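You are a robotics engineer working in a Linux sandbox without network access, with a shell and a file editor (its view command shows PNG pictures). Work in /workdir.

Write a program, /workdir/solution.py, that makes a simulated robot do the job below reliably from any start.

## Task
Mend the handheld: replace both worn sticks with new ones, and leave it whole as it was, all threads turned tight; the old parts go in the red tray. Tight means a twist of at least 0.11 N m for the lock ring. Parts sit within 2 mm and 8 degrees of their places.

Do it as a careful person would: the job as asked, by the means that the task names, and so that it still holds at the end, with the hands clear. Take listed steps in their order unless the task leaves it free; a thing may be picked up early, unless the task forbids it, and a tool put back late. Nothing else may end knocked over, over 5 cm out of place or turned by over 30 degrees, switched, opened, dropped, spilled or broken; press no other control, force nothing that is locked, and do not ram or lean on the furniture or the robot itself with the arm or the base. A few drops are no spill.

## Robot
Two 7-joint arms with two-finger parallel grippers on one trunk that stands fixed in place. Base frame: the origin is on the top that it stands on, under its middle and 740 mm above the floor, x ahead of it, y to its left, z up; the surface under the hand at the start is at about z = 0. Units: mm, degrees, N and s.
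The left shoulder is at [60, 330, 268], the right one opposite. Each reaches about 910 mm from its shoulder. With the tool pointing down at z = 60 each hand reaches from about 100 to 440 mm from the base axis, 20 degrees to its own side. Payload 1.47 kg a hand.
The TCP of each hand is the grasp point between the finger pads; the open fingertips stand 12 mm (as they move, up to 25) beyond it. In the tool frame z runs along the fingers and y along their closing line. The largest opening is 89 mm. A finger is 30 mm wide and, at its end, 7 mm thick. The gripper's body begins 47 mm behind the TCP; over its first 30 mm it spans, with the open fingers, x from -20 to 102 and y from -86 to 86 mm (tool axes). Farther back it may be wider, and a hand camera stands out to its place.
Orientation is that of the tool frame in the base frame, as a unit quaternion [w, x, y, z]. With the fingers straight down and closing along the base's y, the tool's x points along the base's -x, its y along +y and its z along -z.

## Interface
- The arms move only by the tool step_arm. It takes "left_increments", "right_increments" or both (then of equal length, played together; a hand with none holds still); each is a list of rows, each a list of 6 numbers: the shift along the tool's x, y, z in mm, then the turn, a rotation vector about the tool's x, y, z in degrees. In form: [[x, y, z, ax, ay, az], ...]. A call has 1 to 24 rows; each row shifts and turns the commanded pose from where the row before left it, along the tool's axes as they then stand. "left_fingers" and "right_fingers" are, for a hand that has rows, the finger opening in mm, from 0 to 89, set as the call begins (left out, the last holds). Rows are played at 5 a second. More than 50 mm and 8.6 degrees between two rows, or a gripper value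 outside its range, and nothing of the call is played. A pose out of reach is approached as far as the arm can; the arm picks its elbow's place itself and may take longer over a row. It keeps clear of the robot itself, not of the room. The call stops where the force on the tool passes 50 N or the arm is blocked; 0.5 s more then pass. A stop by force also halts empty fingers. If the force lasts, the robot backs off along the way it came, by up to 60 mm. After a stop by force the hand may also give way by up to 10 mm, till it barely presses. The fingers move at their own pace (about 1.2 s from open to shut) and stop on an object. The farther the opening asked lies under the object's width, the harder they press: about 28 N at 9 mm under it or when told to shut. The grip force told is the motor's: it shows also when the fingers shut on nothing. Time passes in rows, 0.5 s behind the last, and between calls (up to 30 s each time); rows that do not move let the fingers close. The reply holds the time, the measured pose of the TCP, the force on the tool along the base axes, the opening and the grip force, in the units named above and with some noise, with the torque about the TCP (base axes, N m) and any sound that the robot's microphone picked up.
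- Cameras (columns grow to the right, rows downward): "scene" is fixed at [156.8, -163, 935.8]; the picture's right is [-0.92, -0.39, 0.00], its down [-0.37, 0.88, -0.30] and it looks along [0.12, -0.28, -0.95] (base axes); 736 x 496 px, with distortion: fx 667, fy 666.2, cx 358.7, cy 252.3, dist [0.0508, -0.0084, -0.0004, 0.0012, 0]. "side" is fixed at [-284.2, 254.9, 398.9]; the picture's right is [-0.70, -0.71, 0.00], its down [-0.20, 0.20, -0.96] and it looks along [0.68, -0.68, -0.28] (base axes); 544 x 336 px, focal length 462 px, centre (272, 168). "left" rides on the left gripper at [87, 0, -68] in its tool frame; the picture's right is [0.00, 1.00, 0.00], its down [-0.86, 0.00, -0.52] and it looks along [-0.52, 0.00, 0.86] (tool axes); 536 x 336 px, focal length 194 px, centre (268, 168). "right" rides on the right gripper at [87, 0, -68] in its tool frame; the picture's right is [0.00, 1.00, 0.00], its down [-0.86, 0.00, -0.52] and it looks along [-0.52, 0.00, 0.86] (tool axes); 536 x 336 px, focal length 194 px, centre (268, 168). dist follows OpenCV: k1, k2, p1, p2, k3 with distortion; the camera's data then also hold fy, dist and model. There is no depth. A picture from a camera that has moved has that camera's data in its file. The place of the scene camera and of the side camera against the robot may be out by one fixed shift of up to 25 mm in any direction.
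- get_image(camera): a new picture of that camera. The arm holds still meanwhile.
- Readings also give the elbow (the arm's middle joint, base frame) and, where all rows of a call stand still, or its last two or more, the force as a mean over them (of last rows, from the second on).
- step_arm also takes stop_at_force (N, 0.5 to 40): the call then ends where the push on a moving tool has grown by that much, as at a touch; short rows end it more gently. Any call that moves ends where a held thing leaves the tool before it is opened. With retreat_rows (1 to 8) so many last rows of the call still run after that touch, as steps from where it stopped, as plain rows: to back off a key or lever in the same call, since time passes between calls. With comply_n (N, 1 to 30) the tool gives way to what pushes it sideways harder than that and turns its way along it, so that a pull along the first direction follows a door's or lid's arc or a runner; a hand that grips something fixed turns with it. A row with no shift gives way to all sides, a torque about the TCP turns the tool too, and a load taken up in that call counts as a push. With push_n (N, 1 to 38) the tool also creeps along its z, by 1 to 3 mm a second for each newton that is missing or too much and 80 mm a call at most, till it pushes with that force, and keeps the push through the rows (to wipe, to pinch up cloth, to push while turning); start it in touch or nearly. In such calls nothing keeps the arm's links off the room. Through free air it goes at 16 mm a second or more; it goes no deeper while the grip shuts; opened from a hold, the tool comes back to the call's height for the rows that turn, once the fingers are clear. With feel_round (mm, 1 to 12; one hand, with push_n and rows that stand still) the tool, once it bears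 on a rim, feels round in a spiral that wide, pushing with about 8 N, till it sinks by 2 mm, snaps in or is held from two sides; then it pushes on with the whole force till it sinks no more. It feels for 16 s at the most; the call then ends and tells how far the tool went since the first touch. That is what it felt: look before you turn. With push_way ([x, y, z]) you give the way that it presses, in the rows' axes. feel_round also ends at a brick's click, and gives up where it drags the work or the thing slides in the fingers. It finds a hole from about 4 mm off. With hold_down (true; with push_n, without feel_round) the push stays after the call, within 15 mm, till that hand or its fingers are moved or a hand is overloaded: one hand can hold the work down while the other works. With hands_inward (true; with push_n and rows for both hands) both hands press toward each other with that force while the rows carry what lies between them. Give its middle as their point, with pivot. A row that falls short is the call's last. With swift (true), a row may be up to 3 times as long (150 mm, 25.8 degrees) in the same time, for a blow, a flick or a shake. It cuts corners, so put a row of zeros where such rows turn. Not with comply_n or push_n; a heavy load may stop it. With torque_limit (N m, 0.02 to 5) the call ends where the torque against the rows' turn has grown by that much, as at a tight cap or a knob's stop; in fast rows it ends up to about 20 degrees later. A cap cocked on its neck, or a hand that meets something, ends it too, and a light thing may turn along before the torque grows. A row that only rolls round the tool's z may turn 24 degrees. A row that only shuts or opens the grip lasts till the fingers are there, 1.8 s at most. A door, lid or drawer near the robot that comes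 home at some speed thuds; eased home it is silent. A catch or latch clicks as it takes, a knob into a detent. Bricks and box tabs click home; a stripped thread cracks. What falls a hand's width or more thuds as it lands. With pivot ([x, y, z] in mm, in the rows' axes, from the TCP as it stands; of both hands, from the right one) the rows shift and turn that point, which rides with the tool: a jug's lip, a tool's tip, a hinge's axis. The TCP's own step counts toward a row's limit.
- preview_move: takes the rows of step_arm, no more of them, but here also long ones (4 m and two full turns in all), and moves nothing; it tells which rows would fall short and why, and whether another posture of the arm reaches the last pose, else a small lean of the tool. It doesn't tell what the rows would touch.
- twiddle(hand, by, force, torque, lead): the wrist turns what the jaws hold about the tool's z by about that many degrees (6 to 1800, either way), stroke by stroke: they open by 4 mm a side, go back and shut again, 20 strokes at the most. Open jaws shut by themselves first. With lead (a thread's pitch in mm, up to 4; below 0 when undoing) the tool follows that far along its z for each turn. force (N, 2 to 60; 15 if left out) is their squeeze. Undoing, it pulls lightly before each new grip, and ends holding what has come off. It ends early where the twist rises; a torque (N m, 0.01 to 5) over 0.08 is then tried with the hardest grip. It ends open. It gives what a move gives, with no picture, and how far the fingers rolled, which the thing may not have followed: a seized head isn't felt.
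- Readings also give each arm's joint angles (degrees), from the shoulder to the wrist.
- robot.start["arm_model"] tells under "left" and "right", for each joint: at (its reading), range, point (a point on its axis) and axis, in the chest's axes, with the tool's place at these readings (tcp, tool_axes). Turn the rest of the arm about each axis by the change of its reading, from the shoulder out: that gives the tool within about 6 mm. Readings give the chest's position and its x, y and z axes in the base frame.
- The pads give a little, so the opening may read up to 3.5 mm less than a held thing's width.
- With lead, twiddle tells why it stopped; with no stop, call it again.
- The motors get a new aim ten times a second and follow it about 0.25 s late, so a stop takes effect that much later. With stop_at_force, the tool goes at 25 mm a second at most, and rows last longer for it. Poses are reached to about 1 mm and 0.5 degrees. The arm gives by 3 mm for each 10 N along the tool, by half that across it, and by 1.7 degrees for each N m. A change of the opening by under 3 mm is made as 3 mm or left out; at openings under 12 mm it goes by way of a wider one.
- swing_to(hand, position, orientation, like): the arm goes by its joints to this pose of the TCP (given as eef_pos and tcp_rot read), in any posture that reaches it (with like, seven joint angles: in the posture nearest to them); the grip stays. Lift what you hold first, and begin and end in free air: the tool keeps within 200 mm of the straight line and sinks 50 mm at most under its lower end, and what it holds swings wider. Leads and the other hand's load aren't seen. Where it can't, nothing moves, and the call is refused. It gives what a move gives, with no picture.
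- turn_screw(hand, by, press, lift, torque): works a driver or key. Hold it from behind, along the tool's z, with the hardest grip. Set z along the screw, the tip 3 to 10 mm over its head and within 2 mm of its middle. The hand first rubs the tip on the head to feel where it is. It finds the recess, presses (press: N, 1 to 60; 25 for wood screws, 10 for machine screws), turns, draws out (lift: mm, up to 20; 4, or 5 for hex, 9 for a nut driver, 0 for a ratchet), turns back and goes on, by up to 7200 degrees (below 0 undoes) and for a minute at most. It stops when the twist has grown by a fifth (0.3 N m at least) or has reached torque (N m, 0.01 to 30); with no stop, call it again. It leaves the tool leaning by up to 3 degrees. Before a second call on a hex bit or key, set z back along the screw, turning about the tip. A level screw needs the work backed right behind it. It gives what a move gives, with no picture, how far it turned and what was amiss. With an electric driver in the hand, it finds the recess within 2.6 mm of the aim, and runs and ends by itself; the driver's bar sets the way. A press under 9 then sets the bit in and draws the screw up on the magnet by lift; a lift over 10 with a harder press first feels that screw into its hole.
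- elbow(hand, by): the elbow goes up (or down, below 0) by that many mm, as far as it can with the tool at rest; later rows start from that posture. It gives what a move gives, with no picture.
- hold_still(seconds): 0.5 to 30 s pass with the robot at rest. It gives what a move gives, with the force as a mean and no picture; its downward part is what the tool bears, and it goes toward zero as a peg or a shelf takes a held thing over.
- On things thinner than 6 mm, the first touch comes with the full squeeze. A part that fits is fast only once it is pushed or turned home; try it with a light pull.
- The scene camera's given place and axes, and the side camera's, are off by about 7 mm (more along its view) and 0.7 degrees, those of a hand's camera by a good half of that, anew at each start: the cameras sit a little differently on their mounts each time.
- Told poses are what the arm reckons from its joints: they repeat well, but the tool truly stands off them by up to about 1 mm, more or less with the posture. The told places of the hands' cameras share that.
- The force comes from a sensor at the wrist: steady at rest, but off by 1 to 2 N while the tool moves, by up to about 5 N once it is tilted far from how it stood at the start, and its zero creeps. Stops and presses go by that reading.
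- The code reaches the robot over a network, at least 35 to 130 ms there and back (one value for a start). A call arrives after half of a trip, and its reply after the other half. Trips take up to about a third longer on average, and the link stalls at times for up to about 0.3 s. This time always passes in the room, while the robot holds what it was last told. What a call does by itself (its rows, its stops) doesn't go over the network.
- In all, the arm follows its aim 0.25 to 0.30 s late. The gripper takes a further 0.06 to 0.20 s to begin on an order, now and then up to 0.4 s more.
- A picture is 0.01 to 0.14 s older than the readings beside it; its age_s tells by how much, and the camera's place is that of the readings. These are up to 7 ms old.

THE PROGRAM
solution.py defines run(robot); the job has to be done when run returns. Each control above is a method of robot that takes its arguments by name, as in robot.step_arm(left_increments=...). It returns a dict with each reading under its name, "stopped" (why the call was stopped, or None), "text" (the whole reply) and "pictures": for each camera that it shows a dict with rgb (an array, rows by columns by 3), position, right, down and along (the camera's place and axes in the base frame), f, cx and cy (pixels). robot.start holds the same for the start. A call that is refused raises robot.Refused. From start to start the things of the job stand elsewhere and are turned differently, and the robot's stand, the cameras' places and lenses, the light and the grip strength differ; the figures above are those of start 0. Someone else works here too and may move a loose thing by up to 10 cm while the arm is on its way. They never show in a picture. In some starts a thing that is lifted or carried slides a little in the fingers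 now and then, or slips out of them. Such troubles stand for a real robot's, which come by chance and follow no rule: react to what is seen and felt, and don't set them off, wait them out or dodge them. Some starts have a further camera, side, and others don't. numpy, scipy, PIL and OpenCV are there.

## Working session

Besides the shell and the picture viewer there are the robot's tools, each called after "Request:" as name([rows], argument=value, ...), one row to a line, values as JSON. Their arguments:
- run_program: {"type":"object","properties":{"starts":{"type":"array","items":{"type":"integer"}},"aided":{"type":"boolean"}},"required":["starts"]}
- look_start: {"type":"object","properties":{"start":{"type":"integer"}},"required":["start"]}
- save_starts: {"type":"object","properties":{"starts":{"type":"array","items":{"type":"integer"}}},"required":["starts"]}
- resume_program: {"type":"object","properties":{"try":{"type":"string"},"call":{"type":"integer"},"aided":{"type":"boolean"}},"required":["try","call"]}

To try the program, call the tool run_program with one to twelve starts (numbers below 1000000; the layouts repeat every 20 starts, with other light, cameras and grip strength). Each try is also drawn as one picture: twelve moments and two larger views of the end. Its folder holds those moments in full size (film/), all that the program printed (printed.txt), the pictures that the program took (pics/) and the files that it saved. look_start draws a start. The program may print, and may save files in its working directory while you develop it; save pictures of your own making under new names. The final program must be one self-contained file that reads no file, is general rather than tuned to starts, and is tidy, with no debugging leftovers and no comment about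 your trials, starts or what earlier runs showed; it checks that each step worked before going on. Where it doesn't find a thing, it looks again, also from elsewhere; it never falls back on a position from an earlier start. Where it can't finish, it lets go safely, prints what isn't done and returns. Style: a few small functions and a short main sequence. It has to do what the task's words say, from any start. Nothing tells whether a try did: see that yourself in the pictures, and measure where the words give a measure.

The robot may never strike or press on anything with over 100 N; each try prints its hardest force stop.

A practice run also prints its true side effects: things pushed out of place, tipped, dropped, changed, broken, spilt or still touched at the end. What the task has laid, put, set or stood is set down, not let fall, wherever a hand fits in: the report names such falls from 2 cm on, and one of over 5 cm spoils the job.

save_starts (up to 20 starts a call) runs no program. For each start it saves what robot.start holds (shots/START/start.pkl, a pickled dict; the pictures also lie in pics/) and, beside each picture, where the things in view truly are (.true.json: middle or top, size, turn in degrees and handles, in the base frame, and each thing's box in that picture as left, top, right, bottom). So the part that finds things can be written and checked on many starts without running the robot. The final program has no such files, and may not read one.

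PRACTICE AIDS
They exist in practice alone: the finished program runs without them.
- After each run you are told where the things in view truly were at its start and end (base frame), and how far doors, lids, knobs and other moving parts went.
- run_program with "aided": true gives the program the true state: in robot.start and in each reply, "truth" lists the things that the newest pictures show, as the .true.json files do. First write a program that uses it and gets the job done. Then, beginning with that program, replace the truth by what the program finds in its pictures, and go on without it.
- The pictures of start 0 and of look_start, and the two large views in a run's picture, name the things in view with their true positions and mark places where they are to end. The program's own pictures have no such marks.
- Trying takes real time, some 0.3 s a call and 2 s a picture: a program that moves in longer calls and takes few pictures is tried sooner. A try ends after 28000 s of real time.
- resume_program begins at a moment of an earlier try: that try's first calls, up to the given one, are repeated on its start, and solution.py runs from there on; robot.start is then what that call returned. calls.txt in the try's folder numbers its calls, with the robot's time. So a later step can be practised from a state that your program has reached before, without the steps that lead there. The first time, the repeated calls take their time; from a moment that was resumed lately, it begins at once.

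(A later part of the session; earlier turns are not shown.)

```bash
cd /workdir; python3 -c "
import pickle,numpy as np,json,glob
for s in range(20):
    d=pickle.load(open(f'shots/{s}/start.pkl','rb'))
    print(s,'L',d['left_eef_pos'],d['left_tcp_rot'],'R',d['right_eef_pos'],d['right_tcp_rot'],list(d['pictures']), d['chest position'], d['arm_model']['right']['point'][0],d['arm_model']['left']['point'][0])
    seen={}
    for f in glob.glob(f'shots/{s}/pics/*.true.json'):
        for t in json.load(open(f))['things']:
            seen[(t['name'],tuple(t.get('centre',t.get('top'))))]=t
    for k in sorted(seen):
        t=seen[k]
        if 'plug' in k[0]: continue
        print('    ',k,t['size'],t['yaw'],t.get('foot_top_z'))
"
```

```text
0 L [460.4, -49.6, 227.2] [0.0, -0.001, 1.0, 0.0] R [271.1, -376.1, 345.6] [0.001, 0.0, 1.0, 0.0] ['scene', 'right', 'left', 'side'] [0.0, -0.0, 268.0] [60.0, -330.0, 0.0] [60.0, 330.0, 0.0]
     ('drift logger', (438.0, 52.0, 33.0)) [144.0, 76.0, 66.0] -90.0 [0.0, 66.0]
     ('green tray', (355.0, -194.0, 6.0)) [116.0, 70.0, 12.0] -70.0 [0.0, 12.0]
     ('handheld', (230.0, -305.0, 20.0)) [230.0, 94.0, 24.0] -90.0 [8.0, 32.0]
     ('leaflet', (568.0, -347.0, 133.0)) [420.0, 193.0, 265.0] -88.0 [0.0, 265.0]
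     ('lock ring', (242.0, -389.0, 33.0)) [44.0, 44.0, 11.0] -90.0 [27.0, 38.0]
     ('lock ring', (242.0, -221.0, 33.0)) [44.0, 44.0, 11.0] -90.0 [27.0, 38.0]
     ('new stick', (344.0, -170.0, 22.0)) [29.0, 25.0, 36.0] -70.0 [4.0, 41.0]
     ('new stick', (363.0, -220.0, 22.0)) [29.0, 25.0, 36.0] -70.0 [4.0, 41.0]
     ('red tray', (378.0, -414.0, 4.0)) [110.0, 68.0] -91.0 None
     ('stick jig', (438.0, 218.0, 45.0)) [144.0, 76.0, 89.0] -90.0 [0.0, 89.0]
     ('wiring chart', (586.0, 135.0, 133.0)) [420.0, 193.0, 265.0] -90.0 [0.0, 265.0]
     ('worn stick', (240.0, -389.0, 32.0)) [29.0, 25.0, 36.0] -90.0 [14.0, 51.0]
     ('worn stick', (240.0, -221.0, 32.0)) [29.0, 25.0, 36.0] -90.0 [14.0, 51.0]
1 L [390.4, -30.9, 311.7] [-0.001, -0.001, 1.0, 0.0] R [258.2, -384.3, 277.8] [0.0, -0.001, 1.0, 0.0] ['scene', 'right', 'left', 'side'] [0.2, -0.2, 268.0] [60.0, -330.0, 0.0] [60.0, 330.0, 0.0]
     ('drift logger', (438.0, 152.0, 33.0)) [144.0, 76.0, 66.0] -90.0 [0.0, 66.0]
     ('green tray', (348.0, -60.0, 6.0)) [116.0, 70.0, 12.0] -90.0 [0.0, 12.0]
     ('handheld', (230.0, -205.0, 20.0)) [230.0, 94.0, 24.0] -90.0 [8.0, 32.0]
     ('leaflet', (550.0, -244.0, 133.0)) [420.0, 193.0, 265.0] -90.0 [0.0, 265.0]
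     ('lock ring', (242.0, -289.0, 33.0)) [44.0, 44.0, 11.0] -90.0 [27.0, 38.0]
     ('lock ring', (242.0, -121.0, 33.0)) [44.0, 44.0, 11.0] -90.0 [27.0, 38.0]
     ('new stick', (346.0, -87.0, 22.0)) [29.0, 25.0, 36.0] -90.0 [4.0, 41.0]
     ('new stick', (347.0, -33.0, 22.0)) [29.0, 25.0, 36.0] -90.0 [4.0, 41.0]
     ('red tray', (388.0, -269.0, 4.0)) [110.0, 68.0] -80.0 None
     ('red tray', (388.0, -269.0, 9.0)) [116.0, 74.0, 18.0] -80.0 [0.0, 18.0]
     ('worn stick', (240.0, -289.0, 32.0)) [29.0, 25.0, 36.0] -90.0 [14.0, 51.0]
     ('worn stick', (240.0, -121.0, 32.0)) [29.0, 25.0, 36.0] -90.0 [14.0, 51.0]
2 L [386.1, -65.1, 349.6] [0.0, -0.001, 1.0, 0.0] R [253.2, -387.2, 248.1] [0.0, -0.001, 1.0, 0.0] ['scene', 'right', 'left', 'side'] [0.0, 0.2, 268.2] [60.0, -330.0, 0.0] [60.0, 330.0, 0.0]
     ('drift logger', (438.0, 152.0, 33.0)) [144.0, 76.0, 66.0] -90.0 [0.0, 66.0]
     ('green tray', (362.0, -107.0, 6.0)) [116.0, 70.0, 12.0] -71.0 [0.0, 12.0]
     ('handheld', (230.0, -205.0, 20.0)) [230.0, 94.0, 24.0] -90.0 [8.0, 32.0]
     ('leaflet', (584.0, -235.0, 133.0)) [420.0, 193.0, 265.0] -90.0 [0.0, 265.0]
     ('lock ring', (242.0, -289.0, 33.0)) [44.0, 44.0, 11.0] -90.0 [27.0, 38.0]
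     ('lock ring', (242.0, -121.0, 33.0)) [44.0, 44.0, 11.0] -90.0 [27.0, 38.0]
     ('new stick', (352.0, -82.0, 22.0)) [29.0, 25.0, 36.0] -71.0 [4.0, 41.0]
     ('new stick', (369.0, -133.0, 22.0)) [29.0, 25.0, 36.0] -71.0 [4.0, 41.0]
     ('red tray', (394.0, -251.0, 4.0)) [110.0, 68.0] 149.0 None
     ('red tray', (394.0, -251.0, 9.0)) [116.0, 74.0, 18.0] 149.0 [0.0, 18.0]
     ('worn stick', (240.0, -289.0, 32.0)) [29.0, 25.0, 36.0] -90.0 [14.0, 51.0]
     ('worn stick', (240.0, -121.0, 32.0)) [29.0, 25.0, 36.0] -90.0 [14.0, 51.0]
3 L [493.7, -9.0, 247.9] [0.0, -0.001, 1.0, 0.0] R [376.9, -473.2, 332.2] [0.0, 0.0, 1.0, 0.0] ['scene', 'right', 'left', 'side'] [-0.0, 0.1, 267.8] [60.0, -330.0, 0.0] [60.0, 330.0, 0.0]
     ('drift logger', (488.0, 52.0, 33.0)) [144.0, 76.0, 66.0] -90.0 [0.0, 66.0]
     ('green tray', (438.0, -264.0, 6.0)) [116.0, 70.0, 12.0] -96.0 [0.0, 12.0]
     ('lock ring', (292.0, -389.0, 33.0)) [44.0, 44.0, 11.0] -90.0 [27.0, 38.0]
     ('lock ring', (292.0, -221.0, 33.0)) [44.0, 44.0, 11.0] -90.0 [27.0, 38.0]
     ('new stick', (434.0, -291.0, 22.0)) [29.0, 25.0, 36.0] -96.0 [4.0, 41.0]
     ('new stick', (439.0, -237.0, 22.0)) [29.0, 25.0, 36.0] -96.0 [4.0, 41.0]
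     ('red tray', (418.0, -424.0, 4.0)) [110.0, 68.0] 87.0 None
     ('red tray', (418.0, -424.0, 9.0)) [116.0, 74.0, 18.0] 87.0 [0.0, 18.0]
     ('stick jig', (488.0, 218.0, 45.0)) [144.0, 76.0, 89.0] -90.0 [0.0, 89.0]
     ('wiring chart', (636.0, 135.0, 133.0)) [420.0, 193.0, 265.0] -90.0 [0.0, 265.0]
     ('worn stick', (290.0, -389.0, 32.0)) [29.0, 25.0, 36.0] -90.0 [14.0, 51.0]
     ('worn stick', (290.0, -221.0, 32.0)) [29.0, 25.0, 36.0] -90.0 [14.0, 51.0]
4 L [386.2, -65.3, 336.9] [0.0, -0.001, 1.0, 0.0] R [312.4, -341.8, 254.0] [0.0, 0.0, 1.0, 0.0] ['scene', 'right', 'left', 'side'] [0.1, 0.0, 268.0] [60.0, -330.0, 0.0] [60.0, 330.0, 0.0]
     ('drift logger', (438.0, 152.0, 33.0)) [144.0, 76.0, 66.0] -90.0 [0.0, 66.0]
     ('green tray', (381.0, -140.0, 6.0)) [116.0, 70.0, 12.0] -68.0 [0.0, 12.0]
     ('handheld', (230.0, -205.0, 20.0)) [230.0, 94.0, 24.0] -90.0 [8.0, 32.0]
     ('leaflet', (564.0, -250.0, 133.0)) [420.0, 193.0, 265.0] -90.0 [0.0, 265.0]
     ('lock ring', (242.0, -289.0, 33.0)) [44.0, 44.0, 11.0] -90.0 [27.0, 38.0]
     ('lock ring', (242.0, -121.0, 33.0)) [44.0, 44.0, 11.0] -90.0 [27.0, 38.0]
     ('new stick', (369.0, -115.0, 22.0)) [29.0, 25.0, 36.0] -68.0 [4.0, 41.0]
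     ('new stick', (389.0, -165.0, 22.0)) [29.0, 25.0, 36.0] -68.0 [4.0, 41.0]
     ('red tray', (365.0, -293.0, 4.0)) [110.0, 68.0] 26.0 None
     ('red tray', (365.0, -293.0, 9.0)) [116.0, 74.0, 18.0] 26.0 [0.0, 18.0]
     ('worn stick', (240.0, -289.0, 32.0)) [29.0, 25.0, 36.0] -90.0 [14.0, 51.0]
     ('worn stick', (240.0, -121.0, 32.0)) [29.0, 25.0, 36.0] -90.0 [14.0, 51.0]
5 L [384.2, -73.2, 329.2] [-0.001, 0.0, 1.0, 0.001] R [384.2, -436.1, 290.0] [0.0, 0.0, 1.0, 0.0] ['scene', 'right', 'left', 'side'] [-0.1, -0.1, 267.9] [60.0, -330.0, 0.0] [60.0, 330.0, 0.0]
     ('drift logger', (488.0, 102.0, 33.0)) [144.0, 76.0, 66.0] -90.0 [0.0, 66.0]
     ('green tray', (399.0, -126.0, 6.0)) [116.0, 70.0, 12.0] -81.0 [0.0, 12.0]
     ('handheld', (280.0, -255.0, 20.0)) [230.0, 94.0, 24.0] -90.0 [8.0, 32.0]
     ('leaflet', (587.0, -290.0, 133.0)) [420.0, 193.0, 265.0] -95.0 [0.0, 265.0]
     ('lock ring', (292.0, -339.0, 33.0)) [44.0, 44.0, 11.0] -90.0 [27.0, 38.0]
     ('lock ring', (292.0, -171.0, 33.0)) [44.0, 44.0, 11.0] -90.0 [27.0, 38.0]
     ('new stick', (393.0, -100.0, 22.0)) [29.0, 25.0, 36.0] -81.0 [4.0, 41.0]
     ('new stick', (401.0, -153.0, 22.0)) [29.0, 25.0, 36.0] -81.0 [4.0, 41.0]
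     ('red tray', (416.0, -356.0, 4.0)) [110.0, 68.0] -92.0 None
     ('red tray', (416.0, -356.0, 9.0)) [116.0, 74.0, 18.0] -92.0 [0.0, 18.0]
     ('worn stick', (290.0, -339.0, 32.0)) [29.0, 25.0, 36.0] -90.0 [14.0, 51.0]
     ('worn stick', (290.0, -171.0, 32.0)) [29.0, 25.0, 36.0] -90.0 [14.0, 51.0]
6 L [456.0, -78.1, 286.0] [0.0, 0.0, 1.0, 0.0] R [261.0, -382.3, 344.7] [0.0, -0.002, 1.0, -0.002] ['scene', 'right', 'left', 'side'] [-0.1, -0.1, 268.0] [60.0, -330.0, 0.0] [60.0, 330.0, 0.0]
     ('drift logger', (488.0, 152.0, 33.0)) [144.0, 76.0, 66.0] -90.0 [0.0, 66.0]
     ('green tray', (436.0, -129.0, 6.0)) [116.0, 70.0, 12.0] -80.0 [0.0, 12.0]
     ('handheld', (280.0, -205.0, 20.0)) [230.0, 94.0, 24.0] -90.0 [8.0, 32.0]
     ('leaflet', (606.0, -251.0, 133.0)) [420.0, 193.0, 265.0] -90.0 [0.0, 265.0]
     ('lock ring', (292.0, -289.0, 33.0)) [44.0, 44.0, 11.0] -90.0 [27.0, 38.0]
     ('lock ring', (292.0, -121.0, 33.0)) [44.0, 44.0, 11.0] -90.0 [27.0, 38.0]
     ('new stick', (430.0, -103.0, 22.0)) [29.0, 25.0, 36.0] -80.0 [4.0, 41.0]
     ('new stick', (439.0, -156.0, 22.0)) [29.0, 25.0, 36.0] -80.0 [4.0, 41.0]
     ('red tray', (411.0, -324.0, 4.0)) [110.0, 68.0] 104.0 None
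     ('red tray', (411.0, -324.0, 9.0)) [116.0, 74.0, 18.0] 104.0 [0.0, 18.0]
     ('worn stick', (290.0, -289.0, 32.0)) [29.0, 25.0, 36.0] -90.0 [14.0, 51.0]
     ('worn stick', (290.0, -121.0, 32.0)) [29.0, 25.0, 36.0] -90.0 [14.0, 51.0]
7 L [390.1, -31.8, 302.3] [0.0, -0.001, 1.0, 0.0] R [250.6, -389.3, 265.1] [0.0, -0.001, 1.0, 0.0] ['scene', 'right', 'left', 'side'] [0.1, -0.0, 268.0] [60.0, -330.0, 0.0] [60.0, 330.0, 0.0]
     ('drift logger', (488.0, 52.0, 33.0)) [144.0, 76.0, 66.0] -90.0 [0.0, 66.0]
     ('green tray', (413.0, -195.0, 6.0)) [116.0, 70.0, 12.0] -72.0 [0.0, 12.0]
     ('handheld', (280.0, -305.0, 20.0)) [230.0, 94.0, 24.0] -90.0 [8.0, 32.0]
     ('lock ring', (292.0, -389.0, 33.0)) [44.0, 44.0, 11.0] -90.0 [27.0, 38.0]
     ('lock ring', (292.0, -221.0, 33.0)) [44.0, 44.0, 11.0] -90.0 [27.0, 38.0]
     ('new stick', (403.0, -170.0, 22.0)) [29.0, 25.0, 36.0] -72.0 [4.0, 41.0]
     ('new stick', (419.0, -221.0, 22.0)) [29.0, 25.0, 36.0] -72.0 [4.0, 41.0]
     ('red tray', (408.0, -363.0, 4.0)) [110.0, 68.0] -100.0 None
     ('red tray', (408.0, -363.0, 9.0)) [116.0, 74.0, 18.0] -100.0 [0.0, 18.0]
     ('wiring chart', (636.0, 135.0, 133.0)) [420.0, 193.0, 265.0] -90.0 [0.0, 265.0]
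     ('worn stick', (290.0, -389.0, 32.0)) [29.0, 25.0, 36.0] -90.0 [14.0, 51.0]
     ('worn stick', (290.0, -221.0, 32.0)) [29.0, 25.0, 36.0] -90.0 [14.0, 51.0]
8 L [461.0, -42.7, 227.2] [0.0, 0.0, 1.0, 0.0] R [361.4, -400.6, 356.5] [0.0, 0.0, 1.0, 0.0] ['scene', 'right', 'left', 'side'] [-0.0, 0.1, 268.1] [60.0, -330.0, 0.0] [60.0, 330.0, 0.0]
     ('drift logger', (488.0, 152.0, 33.0)) [144.0, 76.0, 66.0] -90.0 [0.0, 66.0]
     ('green tray', (428.0, -128.0, 6.0)) [116.0, 70.0, 12.0] -109.0 [0.0, 12.0]
     ('handheld', (280.0, -205.0, 20.0)) [230.0, 94.0, 24.0] -90.0 [8.0, 32.0]
     ('leaflet', (611.0, -265.0, 133.0)) [420.0, 193.0, 265.0] -89.0 [0.0, 265.0]
     ('lock ring', (292.0, -289.0, 33.0)) [44.0, 44.0, 11.0] -90.0 [27.0, 38.0]
     ('lock ring', (292.0, -121.0, 33.0)) [44.0, 44.0, 11.0] -90.0 [27.0, 38.0]
     ('new stick', (417.0, -153.0, 22.0)) [29.0, 25.0, 36.0] -109.0 [4.0, 41.0]
     ('new stick', (435.0, -102.0, 22.0)) [29.0, 25.0, 36.0] -109.0 [4.0, 41.0]
     ('red tray', (412.0, -326.0, 4.0)) [110.0, 68.0] -170.0 None
     ('wiring chart', (636.0, 235.0, 133.0)) [420.0, 193.0, 265.0] -90.0 [0.0, 265.0]
     ('worn stick', (290.0, -289.0, 32.0)) [29.0, 25.0, 36.0] -90.0 [14.0, 51.0]
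     ('worn stick', (290.0, -121.0, 32.0)) [29.0, 25.0, 36.0] -90.0 [14.0, 51.0]
9 L [462.7, -4.5, 319.1] [0.0, 0.0, 1.0, 0.0] R [386.4, -441.0, 357.2] [0.0, 0.001, 1.0, 0.0] ['scene', 'right', 'left', 'side'] [-0.1, 0.1, 268.1] [60.0, -330.0, 0.0] [60.0, 330.0, 0.0]
     ('drift logger', (488.0, 102.0, 33.0)) [144.0, 76.0, 66.0] -90.0 [0.0, 66.0]
     ('green tray', (396.0, -169.0, 6.0)) [116.0, 70.0, 12.0] -90.0 [0.0, 12.0]
     ('leaflet', (583.0, -265.0, 133.0)) [420.0, 193.0, 265.0] -96.0 [0.0, 265.0]
     ('lock ring', (292.0, -339.0, 33.0)) [44.0, 44.0, 11.0] -90.0 [27.0, 38.0]
     ('lock ring', (292.0, -171.0, 33.0)) [44.0, 44.0, 11.0] -90.0 [27.0, 38.0]
     ('new stick', (394.0, -196.0, 22.0)) [29.0, 25.0, 36.0] -90.0 [4.0, 41.0]
     ('new stick', (394.0, -142.0, 22.0)) [29.0, 25.0, 36.0] -90.0 [4.0, 41.0]
     ('red tray', (407.0, -310.0, 4.0)) [110.0, 68.0] -90.0 None
     ('red tray', (407.0, -310.0, 9.0)) [116.0, 74.0, 18.0] -90.0 [0.0, 18.0]
     ('wiring chart', (636.0, 185.0, 133.0)) [420.0, 193.0, 265.0] -90.0 [0.0, 265.0]
     ('worn stick', (290.0, -339.0, 32.0)) [29.0, 25.0, 36.0] -90.0 [14.0, 51.0]
     ('worn stick', (290.0, -171.0, 32.0)) [29.0, 25.0, 36.0] -90.0 [14.0, 51.0]
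10 L [461.8, -23.4, 330.3] [-0.001, -0.001, 1.0, 0.0] R [389.7, -438.7, 334.1] [0.0, 0.0, 1.0, 0.001] ['scene', 'right', 'left', 'side'] [0.1, 0.1, 268.1] [60.0, -330.0, 0.0] [60.0, 330.0, 0.0]
     ('drift logger', (438.0, 52.0, 33.0)) [144.0, 76.0, 66.0] -90.0 [0.0, 66.0]
     ('green tray', (385.0, -188.0, 6.0)) [116.0, 70.0, 12.0] -90.0 [0.0, 12.0]
     ('handheld', (230.0, -305.0, 20.0)) [230.0, 94.0, 24.0] -90.0 [8.0, 32.0]
     ('leaflet', (581.0, -369.0, 133.0)) [420.0, 193.0, 265.0] -90.0 [0.0, 265.0]
     ('lock ring', (242.0, -389.0, 33.0)) [44.0, 44.0, 11.0] -90.0 [27.0, 38.0]
     ('lock ring', (242.0, -221.0, 33.0)) [44.0, 44.0, 11.0] -90.0 [27.0, 38.0]
     ('new stick', (383.0, -215.0, 22.0)) [29.0, 25.0, 36.0] -90.0 [4.0, 41.0]
     ('new stick', (383.0, -161.0, 22.0)) [29.0, 25.0, 36.0] -90.0 [4.0, 41.0]
     ('red tray', (384.0, -391.0, 4.0)) [110.0, 68.0] 31.0 None
     ('red tray', (384.0, -391.0, 9.0)) [116.0, 74.0, 18.0] 31.0 [0.0, 18.0]
     ('stick jig', (438.0, 218.0, 45.0)) [144.0, 76.0, 89.0] -90.0 [0.0, 89.0]
     ('wiring chart', (586.0, 135.0, 133.0)) [420.0, 193.0, 265.0] -90.0 [0.0, 265.0]
     ('worn stick', (240.0, -389.0, 32.0)) [29.0, 25.0, 36.0] -90.0 [14.0, 51.0]
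     ('worn stick', (240.0, -221.0, 32.0)) [29.0, 25.0, 36.0] -90.0 [14.0, 51.0]
11 L [462.7, -8.0, 334.0] [0.0, 0.001, 1.0, 0.0] R [549.7, -330.0, 334.2] [0.001, 0.001, 1.0, 0.0] ['scene', 'right', 'left', 'side'] [0.1, -0.1, 267.9] [60.0, -330.0, 0.0] [60.0, 330.0, 0.0]
     ('drift logger', (388.0, 52.0, 33.0)) [144.0, 76.0, 66.0] -90.0 [0.0, 66.0]
     ('green tray', (299.0, -191.0, 6.0)) [116.0, 70.0, 12.0] -86.0 [0.0, 12.0]
     ('leaflet', (464.0, -340.0, 133.0)) [420.0, 193.0, 265.0] -88.0 [0.0, 265.0]
     ('lock ring', (192.0, -389.0, 33.0)) [44.0, 44.0, 11.0] -90.0 [27.0, 38.0]
     ('lock ring', (192.0, -221.0, 33.0)) [44.0, 44.0, 11.0] -90.0 [27.0, 38.0]
     ('new stick', (295.0, -164.0, 22.0)) [29.0, 25.0, 36.0] -86.0 [4.0, 41.0]
     ('new stick', (299.0, -218.0, 22.0)) [29.0, 25.0, 36.0] -86.0 [4.0, 41.0]
     ('red tray', (301.0, -410.0, 4.0)) [110.0, 68.0] -90.0 None
     ('red tray', (301.0, -410.0, 9.0)) [116.0, 74.0, 18.0] -90.0 [0.0, 18.0]
     ('stick jig', (388.0, 218.0, 45.0)) [144.0, 76.0, 89.0] -90.0 [0.0, 89.0]
     ('wiring chart', (536.0, 135.0, 133.0)) [420.0, 193.0, 265.0] -90.0 [0.0, 265.0]
     ('worn stick', (190.0, -389.0, 32.0)) [29.0, 25.0, 36.0] -90.0 [14.0, 51.0]
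     ('worn stick', (190.0, -221.0, 32.0)) [29.0, 25.0, 36.0] -90.0 [14.0, 51.0]
12 L [457.2, -71.8, 226.7] [0.0, 0.0, 1.0, 0.0] R [289.6, -360.9, 259.9] [0.0, -0.001, 1.0, 0.0] ['scene', 'right', 'left', 'side'] [-0.0, 0.1, 268.0] [60.0, -330.0, 0.0] [60.0, 330.0, 0.0]
     ('drift logger', (438.0, 152.0, 33.0)) [144.0, 76.0, 66.0] -90.0 [0.0, 66.0]
     ('green tray', (353.0, -100.0, 6.0)) [116.0, 70.0, 12.0] -85.0 [0.0, 12.0]
     ('handheld', (230.0, -205.0, 20.0)) [230.0, 94.0, 24.0] -90.0 [8.0, 32.0]
     ('leaflet', (559.0, -251.0, 133.0)) [420.0, 193.0, 265.0] -92.0 [0.0, 265.0]
     ('lock ring', (242.0, -289.0, 33.0)) [44.0, 44.0, 11.0] -90.0 [27.0, 38.0]
     ('lock ring', (242.0, -121.0, 33.0)) [44.0, 44.0, 11.0] -90.0 [27.0, 38.0]
     ('new stick', (348.0, -74.0, 22.0)) [29.0, 25.0, 36.0] -85.0 [4.0, 41.0]
     ('new stick', (353.0, -127.0, 22.0)) [29.0, 25.0, 36.0] -85.0 [4.0, 41.0]
     ('red tray', (378.0, -336.0, 4.0)) [110.0, 68.0] -109.0 None
     ('red tray', (378.0, -336.0, 9.0)) [116.0, 74.0, 18.0] -109.0 [0.0, 18.0]
     ('wiring chart', (586.0, 235.0, 133.0)) [420.0, 193.0, 265.0] -90.0 [0.0, 265.0]
     ('worn stick', (240.0, -289.0, 32.0)) [29.0, 25.0, 36.0] -90.0 [14.0, 51.0]
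     ('worn stick', (240.0, -121.0, 32.0)) [29.0, 25.0, 36.0] -90.0 [14.0, 51.0]
13 L [462.5, -15.1, 270.9] [0.0, 0.001, 1.0, 0.001] R [433.6, -329.8, 271.1] [0.0, 0.0, 1.0, 0.0] ['scene', 'right', 'left', 'side'] [-0.0, -0.0, 268.0] [60.0, -330.0, 0.0] [60.0, 330.0, 0.0]
     ('drift logger', (388.0, 152.0, 33.0)) [144.0, 76.0, 66.0] -90.0 [0.0, 66.0]
     ('green tray', (305.0, -103.0, 6.0)) [116.0, 70.0, 12.0] -93.0 [0.0, 12.0]
     ('handheld', (180.0, -205.0, 20.0)) [230.0, 94.0, 24.0] -90.0 [8.0, 32.0]
     ('leaflet', (475.0, -247.0, 133.0)) [420.0, 193.0, 265.0] -86.0 [0.0, 265.0]
     ('lock ring', (192.0, -289.0, 33.0)) [44.0, 44.0, 11.0] -90.0 [27.0, 38.0]
     ('lock ring', (192.0, -121.0, 33.0)) [44.0, 44.0, 11.0] -90.0 [27.0, 38.0]
     ('new stick', (302.0, -130.0, 22.0)) [29.0, 25.0, 36.0] -93.0 [4.0, 41.0]
     ('new stick', (305.0, -76.0, 22.0)) [29.0, 25.0, 36.0] -93.0 [4.0, 41.0]
     ('red tray', (289.0, -251.0, 4.0)) [110.0, 68.0] -80.0 None
     ('red tray', (289.0, -251.0, 9.0)) [116.0, 74.0, 18.0] -80.0 [0.0, 18.0]
     ('wiring chart', (536.0, 235.0, 133.0)) [420.0, 193.0, 265.0] -90.0 [0.0, 265.0]
     ('worn stick', (190.0, -289.0, 32.0)) [29.0, 25.0, 36.0] -90.0 [14.0, 51.0]
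     ('worn stick', (190.0, -121.0, 32.0)) [29.0, 25.0, 36.0] -90.0 [14.0, 51.0]
14 L [459.2, -56.7, 258.3] [0.0, 0.0, 1.0, 0.0] R [262.1, -381.3, 292.9] [0.0, -0.001, 1.0, 0.0] ['scene', 'right', 'left', 'side'] [-0.2, 0.2, 267.9] [60.0, -330.0, 0.0] [60.0, 330.0, 0.0]
     ('drift logger', (438.0, 152.0, 33.0)) [144.0, 76.0, 66.0] -90.0 [0.0, 66.0]
     ('green tray', (393.0, -97.0, 6.0)) [116.0, 70.0, 12.0] -71.0 [0.0, 12.0]
     ('handheld', (230.0, -205.0, 20.0)) [230.0, 94.0, 24.0] -90.0 [8.0, 32.0]
     ('leaflet', (571.0, -264.0, 133.0)) [420.0, 193.0, 265.0] -92.0 [0.0, 265.0]
     ('lock ring', (242.0, -289.0, 33.0)) [44.0, 44.0, 11.0] -90.0 [27.0, 38.0]
     ('lock ring', (242.0, -121.0, 33.0)) [44.0, 44.0, 11.0] -90.0 [27.0, 38.0]
     ('new stick', (383.0, -72.0, 22.0)) [29.0, 25.0, 36.0] -71.0 [4.0, 41.0]
     ('new stick', (400.0, -124.0, 22.0)) [29.0, 25.0, 36.0] -71.0 [4.0, 41.0]
     ('red tray', (368.0, -250.0, 4.0)) [110.0, 68.0] 52.0 None
     ('red tray', (368.0, -250.0, 9.0)) [116.0, 74.0, 18.0] 52.0 [0.0, 18.0]
     ('wiring chart', (586.0, 235.0, 133.0)) [420.0, 193.0, 265.0] -90.0 [0.0, 265.0]
     ('worn stick', (240.0, -289.0, 32.0)) [29.0, 25.0, 36.0] -90.0 [14.0, 51.0]
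     ('worn stick', (240.0, -121.0, 32.0)) [29.0, 25.0, 36.0] -90.0 [14.0, 51.0]
15 L [463.3, -17.7, 342.6] [0.0, -0.003, 1.0, -0.001] R [302.6, -350.3, 314.3] [0.0, 0.0, 1.0, 0.001] ['scene', 'right', 'left', 'side'] [0.0, 0.2, 268.1] [60.0, -330.0, 0.0] [60.0, 330.0, 0.0]
     ('drift logger', (438.0, 152.0, 33.0)) [144.0, 76.0, 66.0] -90.0 [0.0, 66.0]
     ('green tray', (346.0, -104.0, 6.0)) [116.0, 70.0, 12.0] -83.0 [0.0, 12.0]
     ('handheld', (230.0, -205.0, 20.0)) [230.0, 94.0, 24.0] -90.0 [8.0, 32.0]
     ('leaflet', (514.0, -226.0, 133.0)) [420.0, 193.0, 265.0] -88.0 [0.0, 265.0]
     ('lock ring', (242.0, -289.0, 33.0)) [44.0, 44.0, 11.0] -90.0 [27.0, 38.0]
     ('lock ring', (242.0, -121.0, 33.0)) [44.0, 44.0, 11.0] -90.0 [27.0, 38.0]
     ('new stick', (341.0, -77.0, 22.0)) [29.0, 25.0, 36.0] -83.0 [4.0, 41.0]
     ('new stick', (348.0, -131.0, 22.0)) [29.0, 25.0, 36.0] -83.0 [4.0, 41.0]
     ('red tray', (357.0, -260.0, 4.0)) [110.0, 68.0] -90.0 None
     ('red tray', (357.0, -260.0, 9.0)) [116.0, 74.0, 18.0] -90.0 [0.0, 18.0]
     ('wiring chart', (586.0, 235.0, 133.0)) [420.0, 193.0, 265.0] -90.0 [0.0, 265.0]
     ('worn stick', (240.0, -289.0, 32.0)) [29.0, 25.0, 36.0] -90.0 [14.0, 51.0]
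     ('worn stick', (240.0, -121.0, 32.0)) [29.0, 25.0, 36.0] -90.0 [14.0, 51.0]
16 L [460.9, -34.0, 227.2] [0.0, 0.001, 1.0, 0.0] R [402.7, -435.9, 356.8] [0.0, 0.0, 1.0, 0.0] ['scene', 'right', 'left', 'side'] [-0.1, -0.2, 267.8] [60.0, -330.0, 0.0] [60.0, 330.0, 0.0]
     ('drift logger', (488.0, 102.0, 33.0)) [144.0, 76.0, 66.0] -90.0 [0.0, 66.0]
     ('green tray', (405.0, -145.0, 6.0)) [116.0, 70.0, 12.0] -98.0 [0.0, 12.0]
     ('handheld', (280.0, -255.0, 20.0)) [230.0, 94.0, 24.0] -90.0 [8.0, 32.0]
     ('leaflet', (571.0, -261.0, 133.0)) [420.0, 193.0, 265.0] -87.0 [0.0, 265.0]
     ('lock ring', (292.0, -339.0, 33.0)) [44.0, 44.0, 11.0] -90.0 [27.0, 38.0]
     ('lock ring', (292.0, -171.0, 33.0)) [44.0, 44.0, 11.0] -90.0 [27.0, 38.0]
     ('new stick', (399.0, -172.0, 22.0)) [29.0, 25.0, 36.0] -98.0 [4.0, 41.0]
     ('new stick', (407.0, -118.0, 22.0)) [29.0, 25.0, 36.0] -98.0 [4.0, 41.0]
     ('red tray', (396.0, -337.0, 4.0)) [110.0, 68.0] -94.0 None
     ('wiring chart', (636.0, 185.0, 133.0)) [420.0, 193.0, 265.0] -90.0 [0.0, 265.0]
     ('worn stick', (290.0, -339.0, 32.0)) [29.0, 25.0, 36.0] -90.0 [14.0, 51.0]
     ('worn stick', (290.0, -171.0, 32.0)) [29.0, 25.0, 36.0] -90.0 [14.0, 51.0]
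17 L [462.0, -25.5, 337.6] [0.0, -0.001, 1.0, 0.0] R [333.1, -372.5, 262.1] [-0.001, -0.001, 1.0, 0.0] ['scene', 'right', 'left', 'side'] [-0.1, -0.1, 267.8] [60.0, -330.0, 0.0] [60.0, 330.0, 0.0]
     ('drift logger', (438.0, 152.0, 33.0)) [144.0, 76.0, 66.0] -90.0 [0.0, 66.0]
     ('green tray', (358.0, -105.0, 6.0)) [116.0, 70.0, 12.0] -97.0 [0.0, 12.0]
     ('handheld', (230.0, -205.0, 20.0)) [230.0, 94.0, 24.0] -90.0 [8.0, 32.0]
     ('leaflet', (537.0, -216.0, 133.0)) [420.0, 193.0, 265.0] -94.0 [0.0, 265.0]
     ('lock ring', (242.0, -289.0, 33.0)) [44.0, 44.0, 11.0] -90.0 [27.0, 38.0]
     ('lock ring', (242.0, -121.0, 33.0)) [44.0, 44.0, 11.0] -90.0 [27.0, 38.0]
     ('new stick', (353.0, -131.0, 22.0)) [29.0, 25.0, 36.0] -97.0 [4.0, 41.0]
     ('new stick', (360.0, -78.0, 22.0)) [29.0, 25.0, 36.0] -97.0 [4.0, 41.0]
     ('red tray', (363.0, -280.0, 4.0)) [110.0, 68.0] -86.0 None
     ('red tray', (363.0, -280.0, 9.0)) [116.0, 74.0, 18.0] -86.0 [0.0, 18.0]
     ('wiring chart', (586.0, 235.0, 133.0)) [420.0, 193.0, 265.0] -90.0 [0.0, 265.0]
     ('worn stick', (240.0, -289.0, 32.0)) [29.0, 25.0, 36.0] -90.0 [14.0, 51.0]
     ('worn stick', (240.0, -121.0, 32.0)) [29.0, 25.0, 36.0] -90.0 [14.0, 51.0]
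18 L [461.5, -34.9, 226.9] [0.0, 0.0, 1.0, 0.0] R [292.9, -357.8, 292.1] [0.001, -0.002, 1.0, -0.002] ['scene', 'right', 'left', 'side'] [0.1, -0.3, 267.7] [60.0, -330.0, 0.0] [60.0, 330.0, 0.0]
     ('drift logger', (438.0, 102.0, 33.0)) [144.0, 76.0, 66.0] -90.0 [0.0, 66.0]
     ('green tray', (358.0, -215.0, 6.0)) [116.0, 70.0, 12.0] -99.0 [0.0, 12.0]
     ('handheld', (230.0, -255.0, 20.0)) [230.0, 94.0, 24.0] -90.0 [8.0, 32.0]
     ('leaflet', (523.0, -255.0, 133.0)) [420.0, 193.0, 265.0] -91.0 [0.0, 265.0]
     ('lock ring', (242.0, -339.0, 33.0)) [44.0, 44.0, 11.0] -90.0 [27.0, 38.0]
     ('lock ring', (242.0, -171.0, 33.0)) [44.0, 44.0, 11.0] -90.0 [27.0, 38.0]
     ('new stick', (352.0, -242.0, 22.0)) [29.0, 25.0, 36.0] -99.0 [4.0, 41.0]
     ('new stick', (360.0, -188.0, 22.0)) [29.0, 25.0, 36.0] -99.0 [4.0, 41.0]
     ('red tray', (354.0, -376.0, 4.0)) [110.0, 68.0] 81.0 None
     ('red tray', (354.0, -376.0, 9.0)) [116.0, 74.0, 18.0] 81.0 [0.0, 18.0]
     ('wiring chart', (586.0, 185.0, 133.0)) [420.0, 193.0, 265.0] -90.0 [0.0, 265.0]
     ('worn stick', (240.0, -339.0, 32.0)) [29.0, 25.0, 36.0] -90.0 [14.0, 51.0]
     ('worn stick', (240.0, -171.0, 32.0)) [29.0, 25.0, 36.0] -90.0 [14.0, 51.0]
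19 L [458.7, -61.0, 227.3] [0.0, 0.0, 1.0, 0.0] R [288.0, -363.3, 327.9] [0.001, 0.0, 1.0, -0.001] ['scene', 'right', 'left', 'side'] [-0.0, -0.0, 267.9] [60.0, -330.0, 0.0] [60.0, 330.0, 0.0]
     ('drift logger', (438.0, 102.0, 33.0)) [144.0, 76.0, 66.0] -90.0 [0.0, 66.0]
     ('green tray', (372.0, -187.0, 6.0)) [116.0, 70.0, 12.0] -97.0 [0.0, 12.0]
     ('handheld', (230.0, -255.0, 20.0)) [230.0, 94.0, 24.0] -90.0 [8.0, 32.0]
     ('leaflet', (527.0, -318.0, 133.0)) [420.0, 193.0, 265.0] -90.0 [0.0, 265.0]
     ('lock ring', (242.0, -339.0, 33.0)) [44.0, 44.0, 11.0] -90.0 [27.0, 38.0]
     ('lock ring', (242.0, -171.0, 33.0)) [44.0, 44.0, 11.0] -90.0 [27.0, 38.0]
     ('new stick', (367.0, -214.0, 22.0)) [29.0, 25.0, 36.0] -97.0 [4.0, 41.0]
     ('new stick', (373.0, -160.0, 22.0)) [29.0, 25.0, 36.0] -97.0 [4.0, 41.0]
     ('red tray', (351.0, -372.0, 4.0)) [110.0, 68.0] 94.0 None
     ('red tray', (351.0, -372.0, 9.0)) [116.0, 74.0, 18.0] 94.0 [0.0, 18.0]
     ('wiring chart', (586.0, 185.0, 133.0)) [420.0, 193.0, 265.0] -90.0 [0.0, 265.0]
     ('worn stick', (240.0, -339.0, 32.0)) [29.0, 25.0, 36.0] -90.0 [14.0, 51.0]
     ('worn stick', (240.0, -171.0, 32.0)) [29.0, 25.0, 36.0] -90.0 [14.0, 51.0]
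```

```bash
cd /workdir; mkdir -p v; python3 -c "
from PIL import Image
for cam in ['right','scene','left']:
  for part in range(2):
    ims=[Image.open(f'shots/{s}/pics/000_{cam}.png') for s in range(part*10,part*10+10)]
    w,h=max(i.size[0] for i in ims),max(i.size[1] for i in ims)
    print([i.size for i in ims])
    M=Image.new('RGB',(w*3,h*4))
    for i,im in enumerate(ims): M.paste(im,((i%3)*w,(i//3)*h))
    M.save(f'v/m_{cam}{part}.png')
"
```

```text
[(536, 336), (536, 336), (536, 336), (536, 336), (536, 336), (536, 336), (536, 336), (536, 336), (536, 336), (536, 336)]
[(536, 336), (536, 336), (536, 336), (536, 336), (536, 336), (536, 336), (536, 336), (536, 336), (536, 336), (536, 336)]
[(736, 496), (736, 496), (736, 496), (736, 496), (736, 496), (736, 496), (736, 496), (736, 496), (736, 496), (736, 496)]
[(736, 496), (736, 496), (736, 496), (736, 496), (736, 496), (736, 496), (736, 496), (736, 496), (736, 496), (736, 496)]
[(536, 336), (536, 336), (536, 336), (536, 336), (536, 336), (536, 336), (536, 336), (536, 336), (536, 336), (536, 336)]
[(536, 336), (536, 336), (536, 336), (536, 336), (536, 336), (536, 336), (536, 336), (536, 336), (536, 336), (536, 336)]
```

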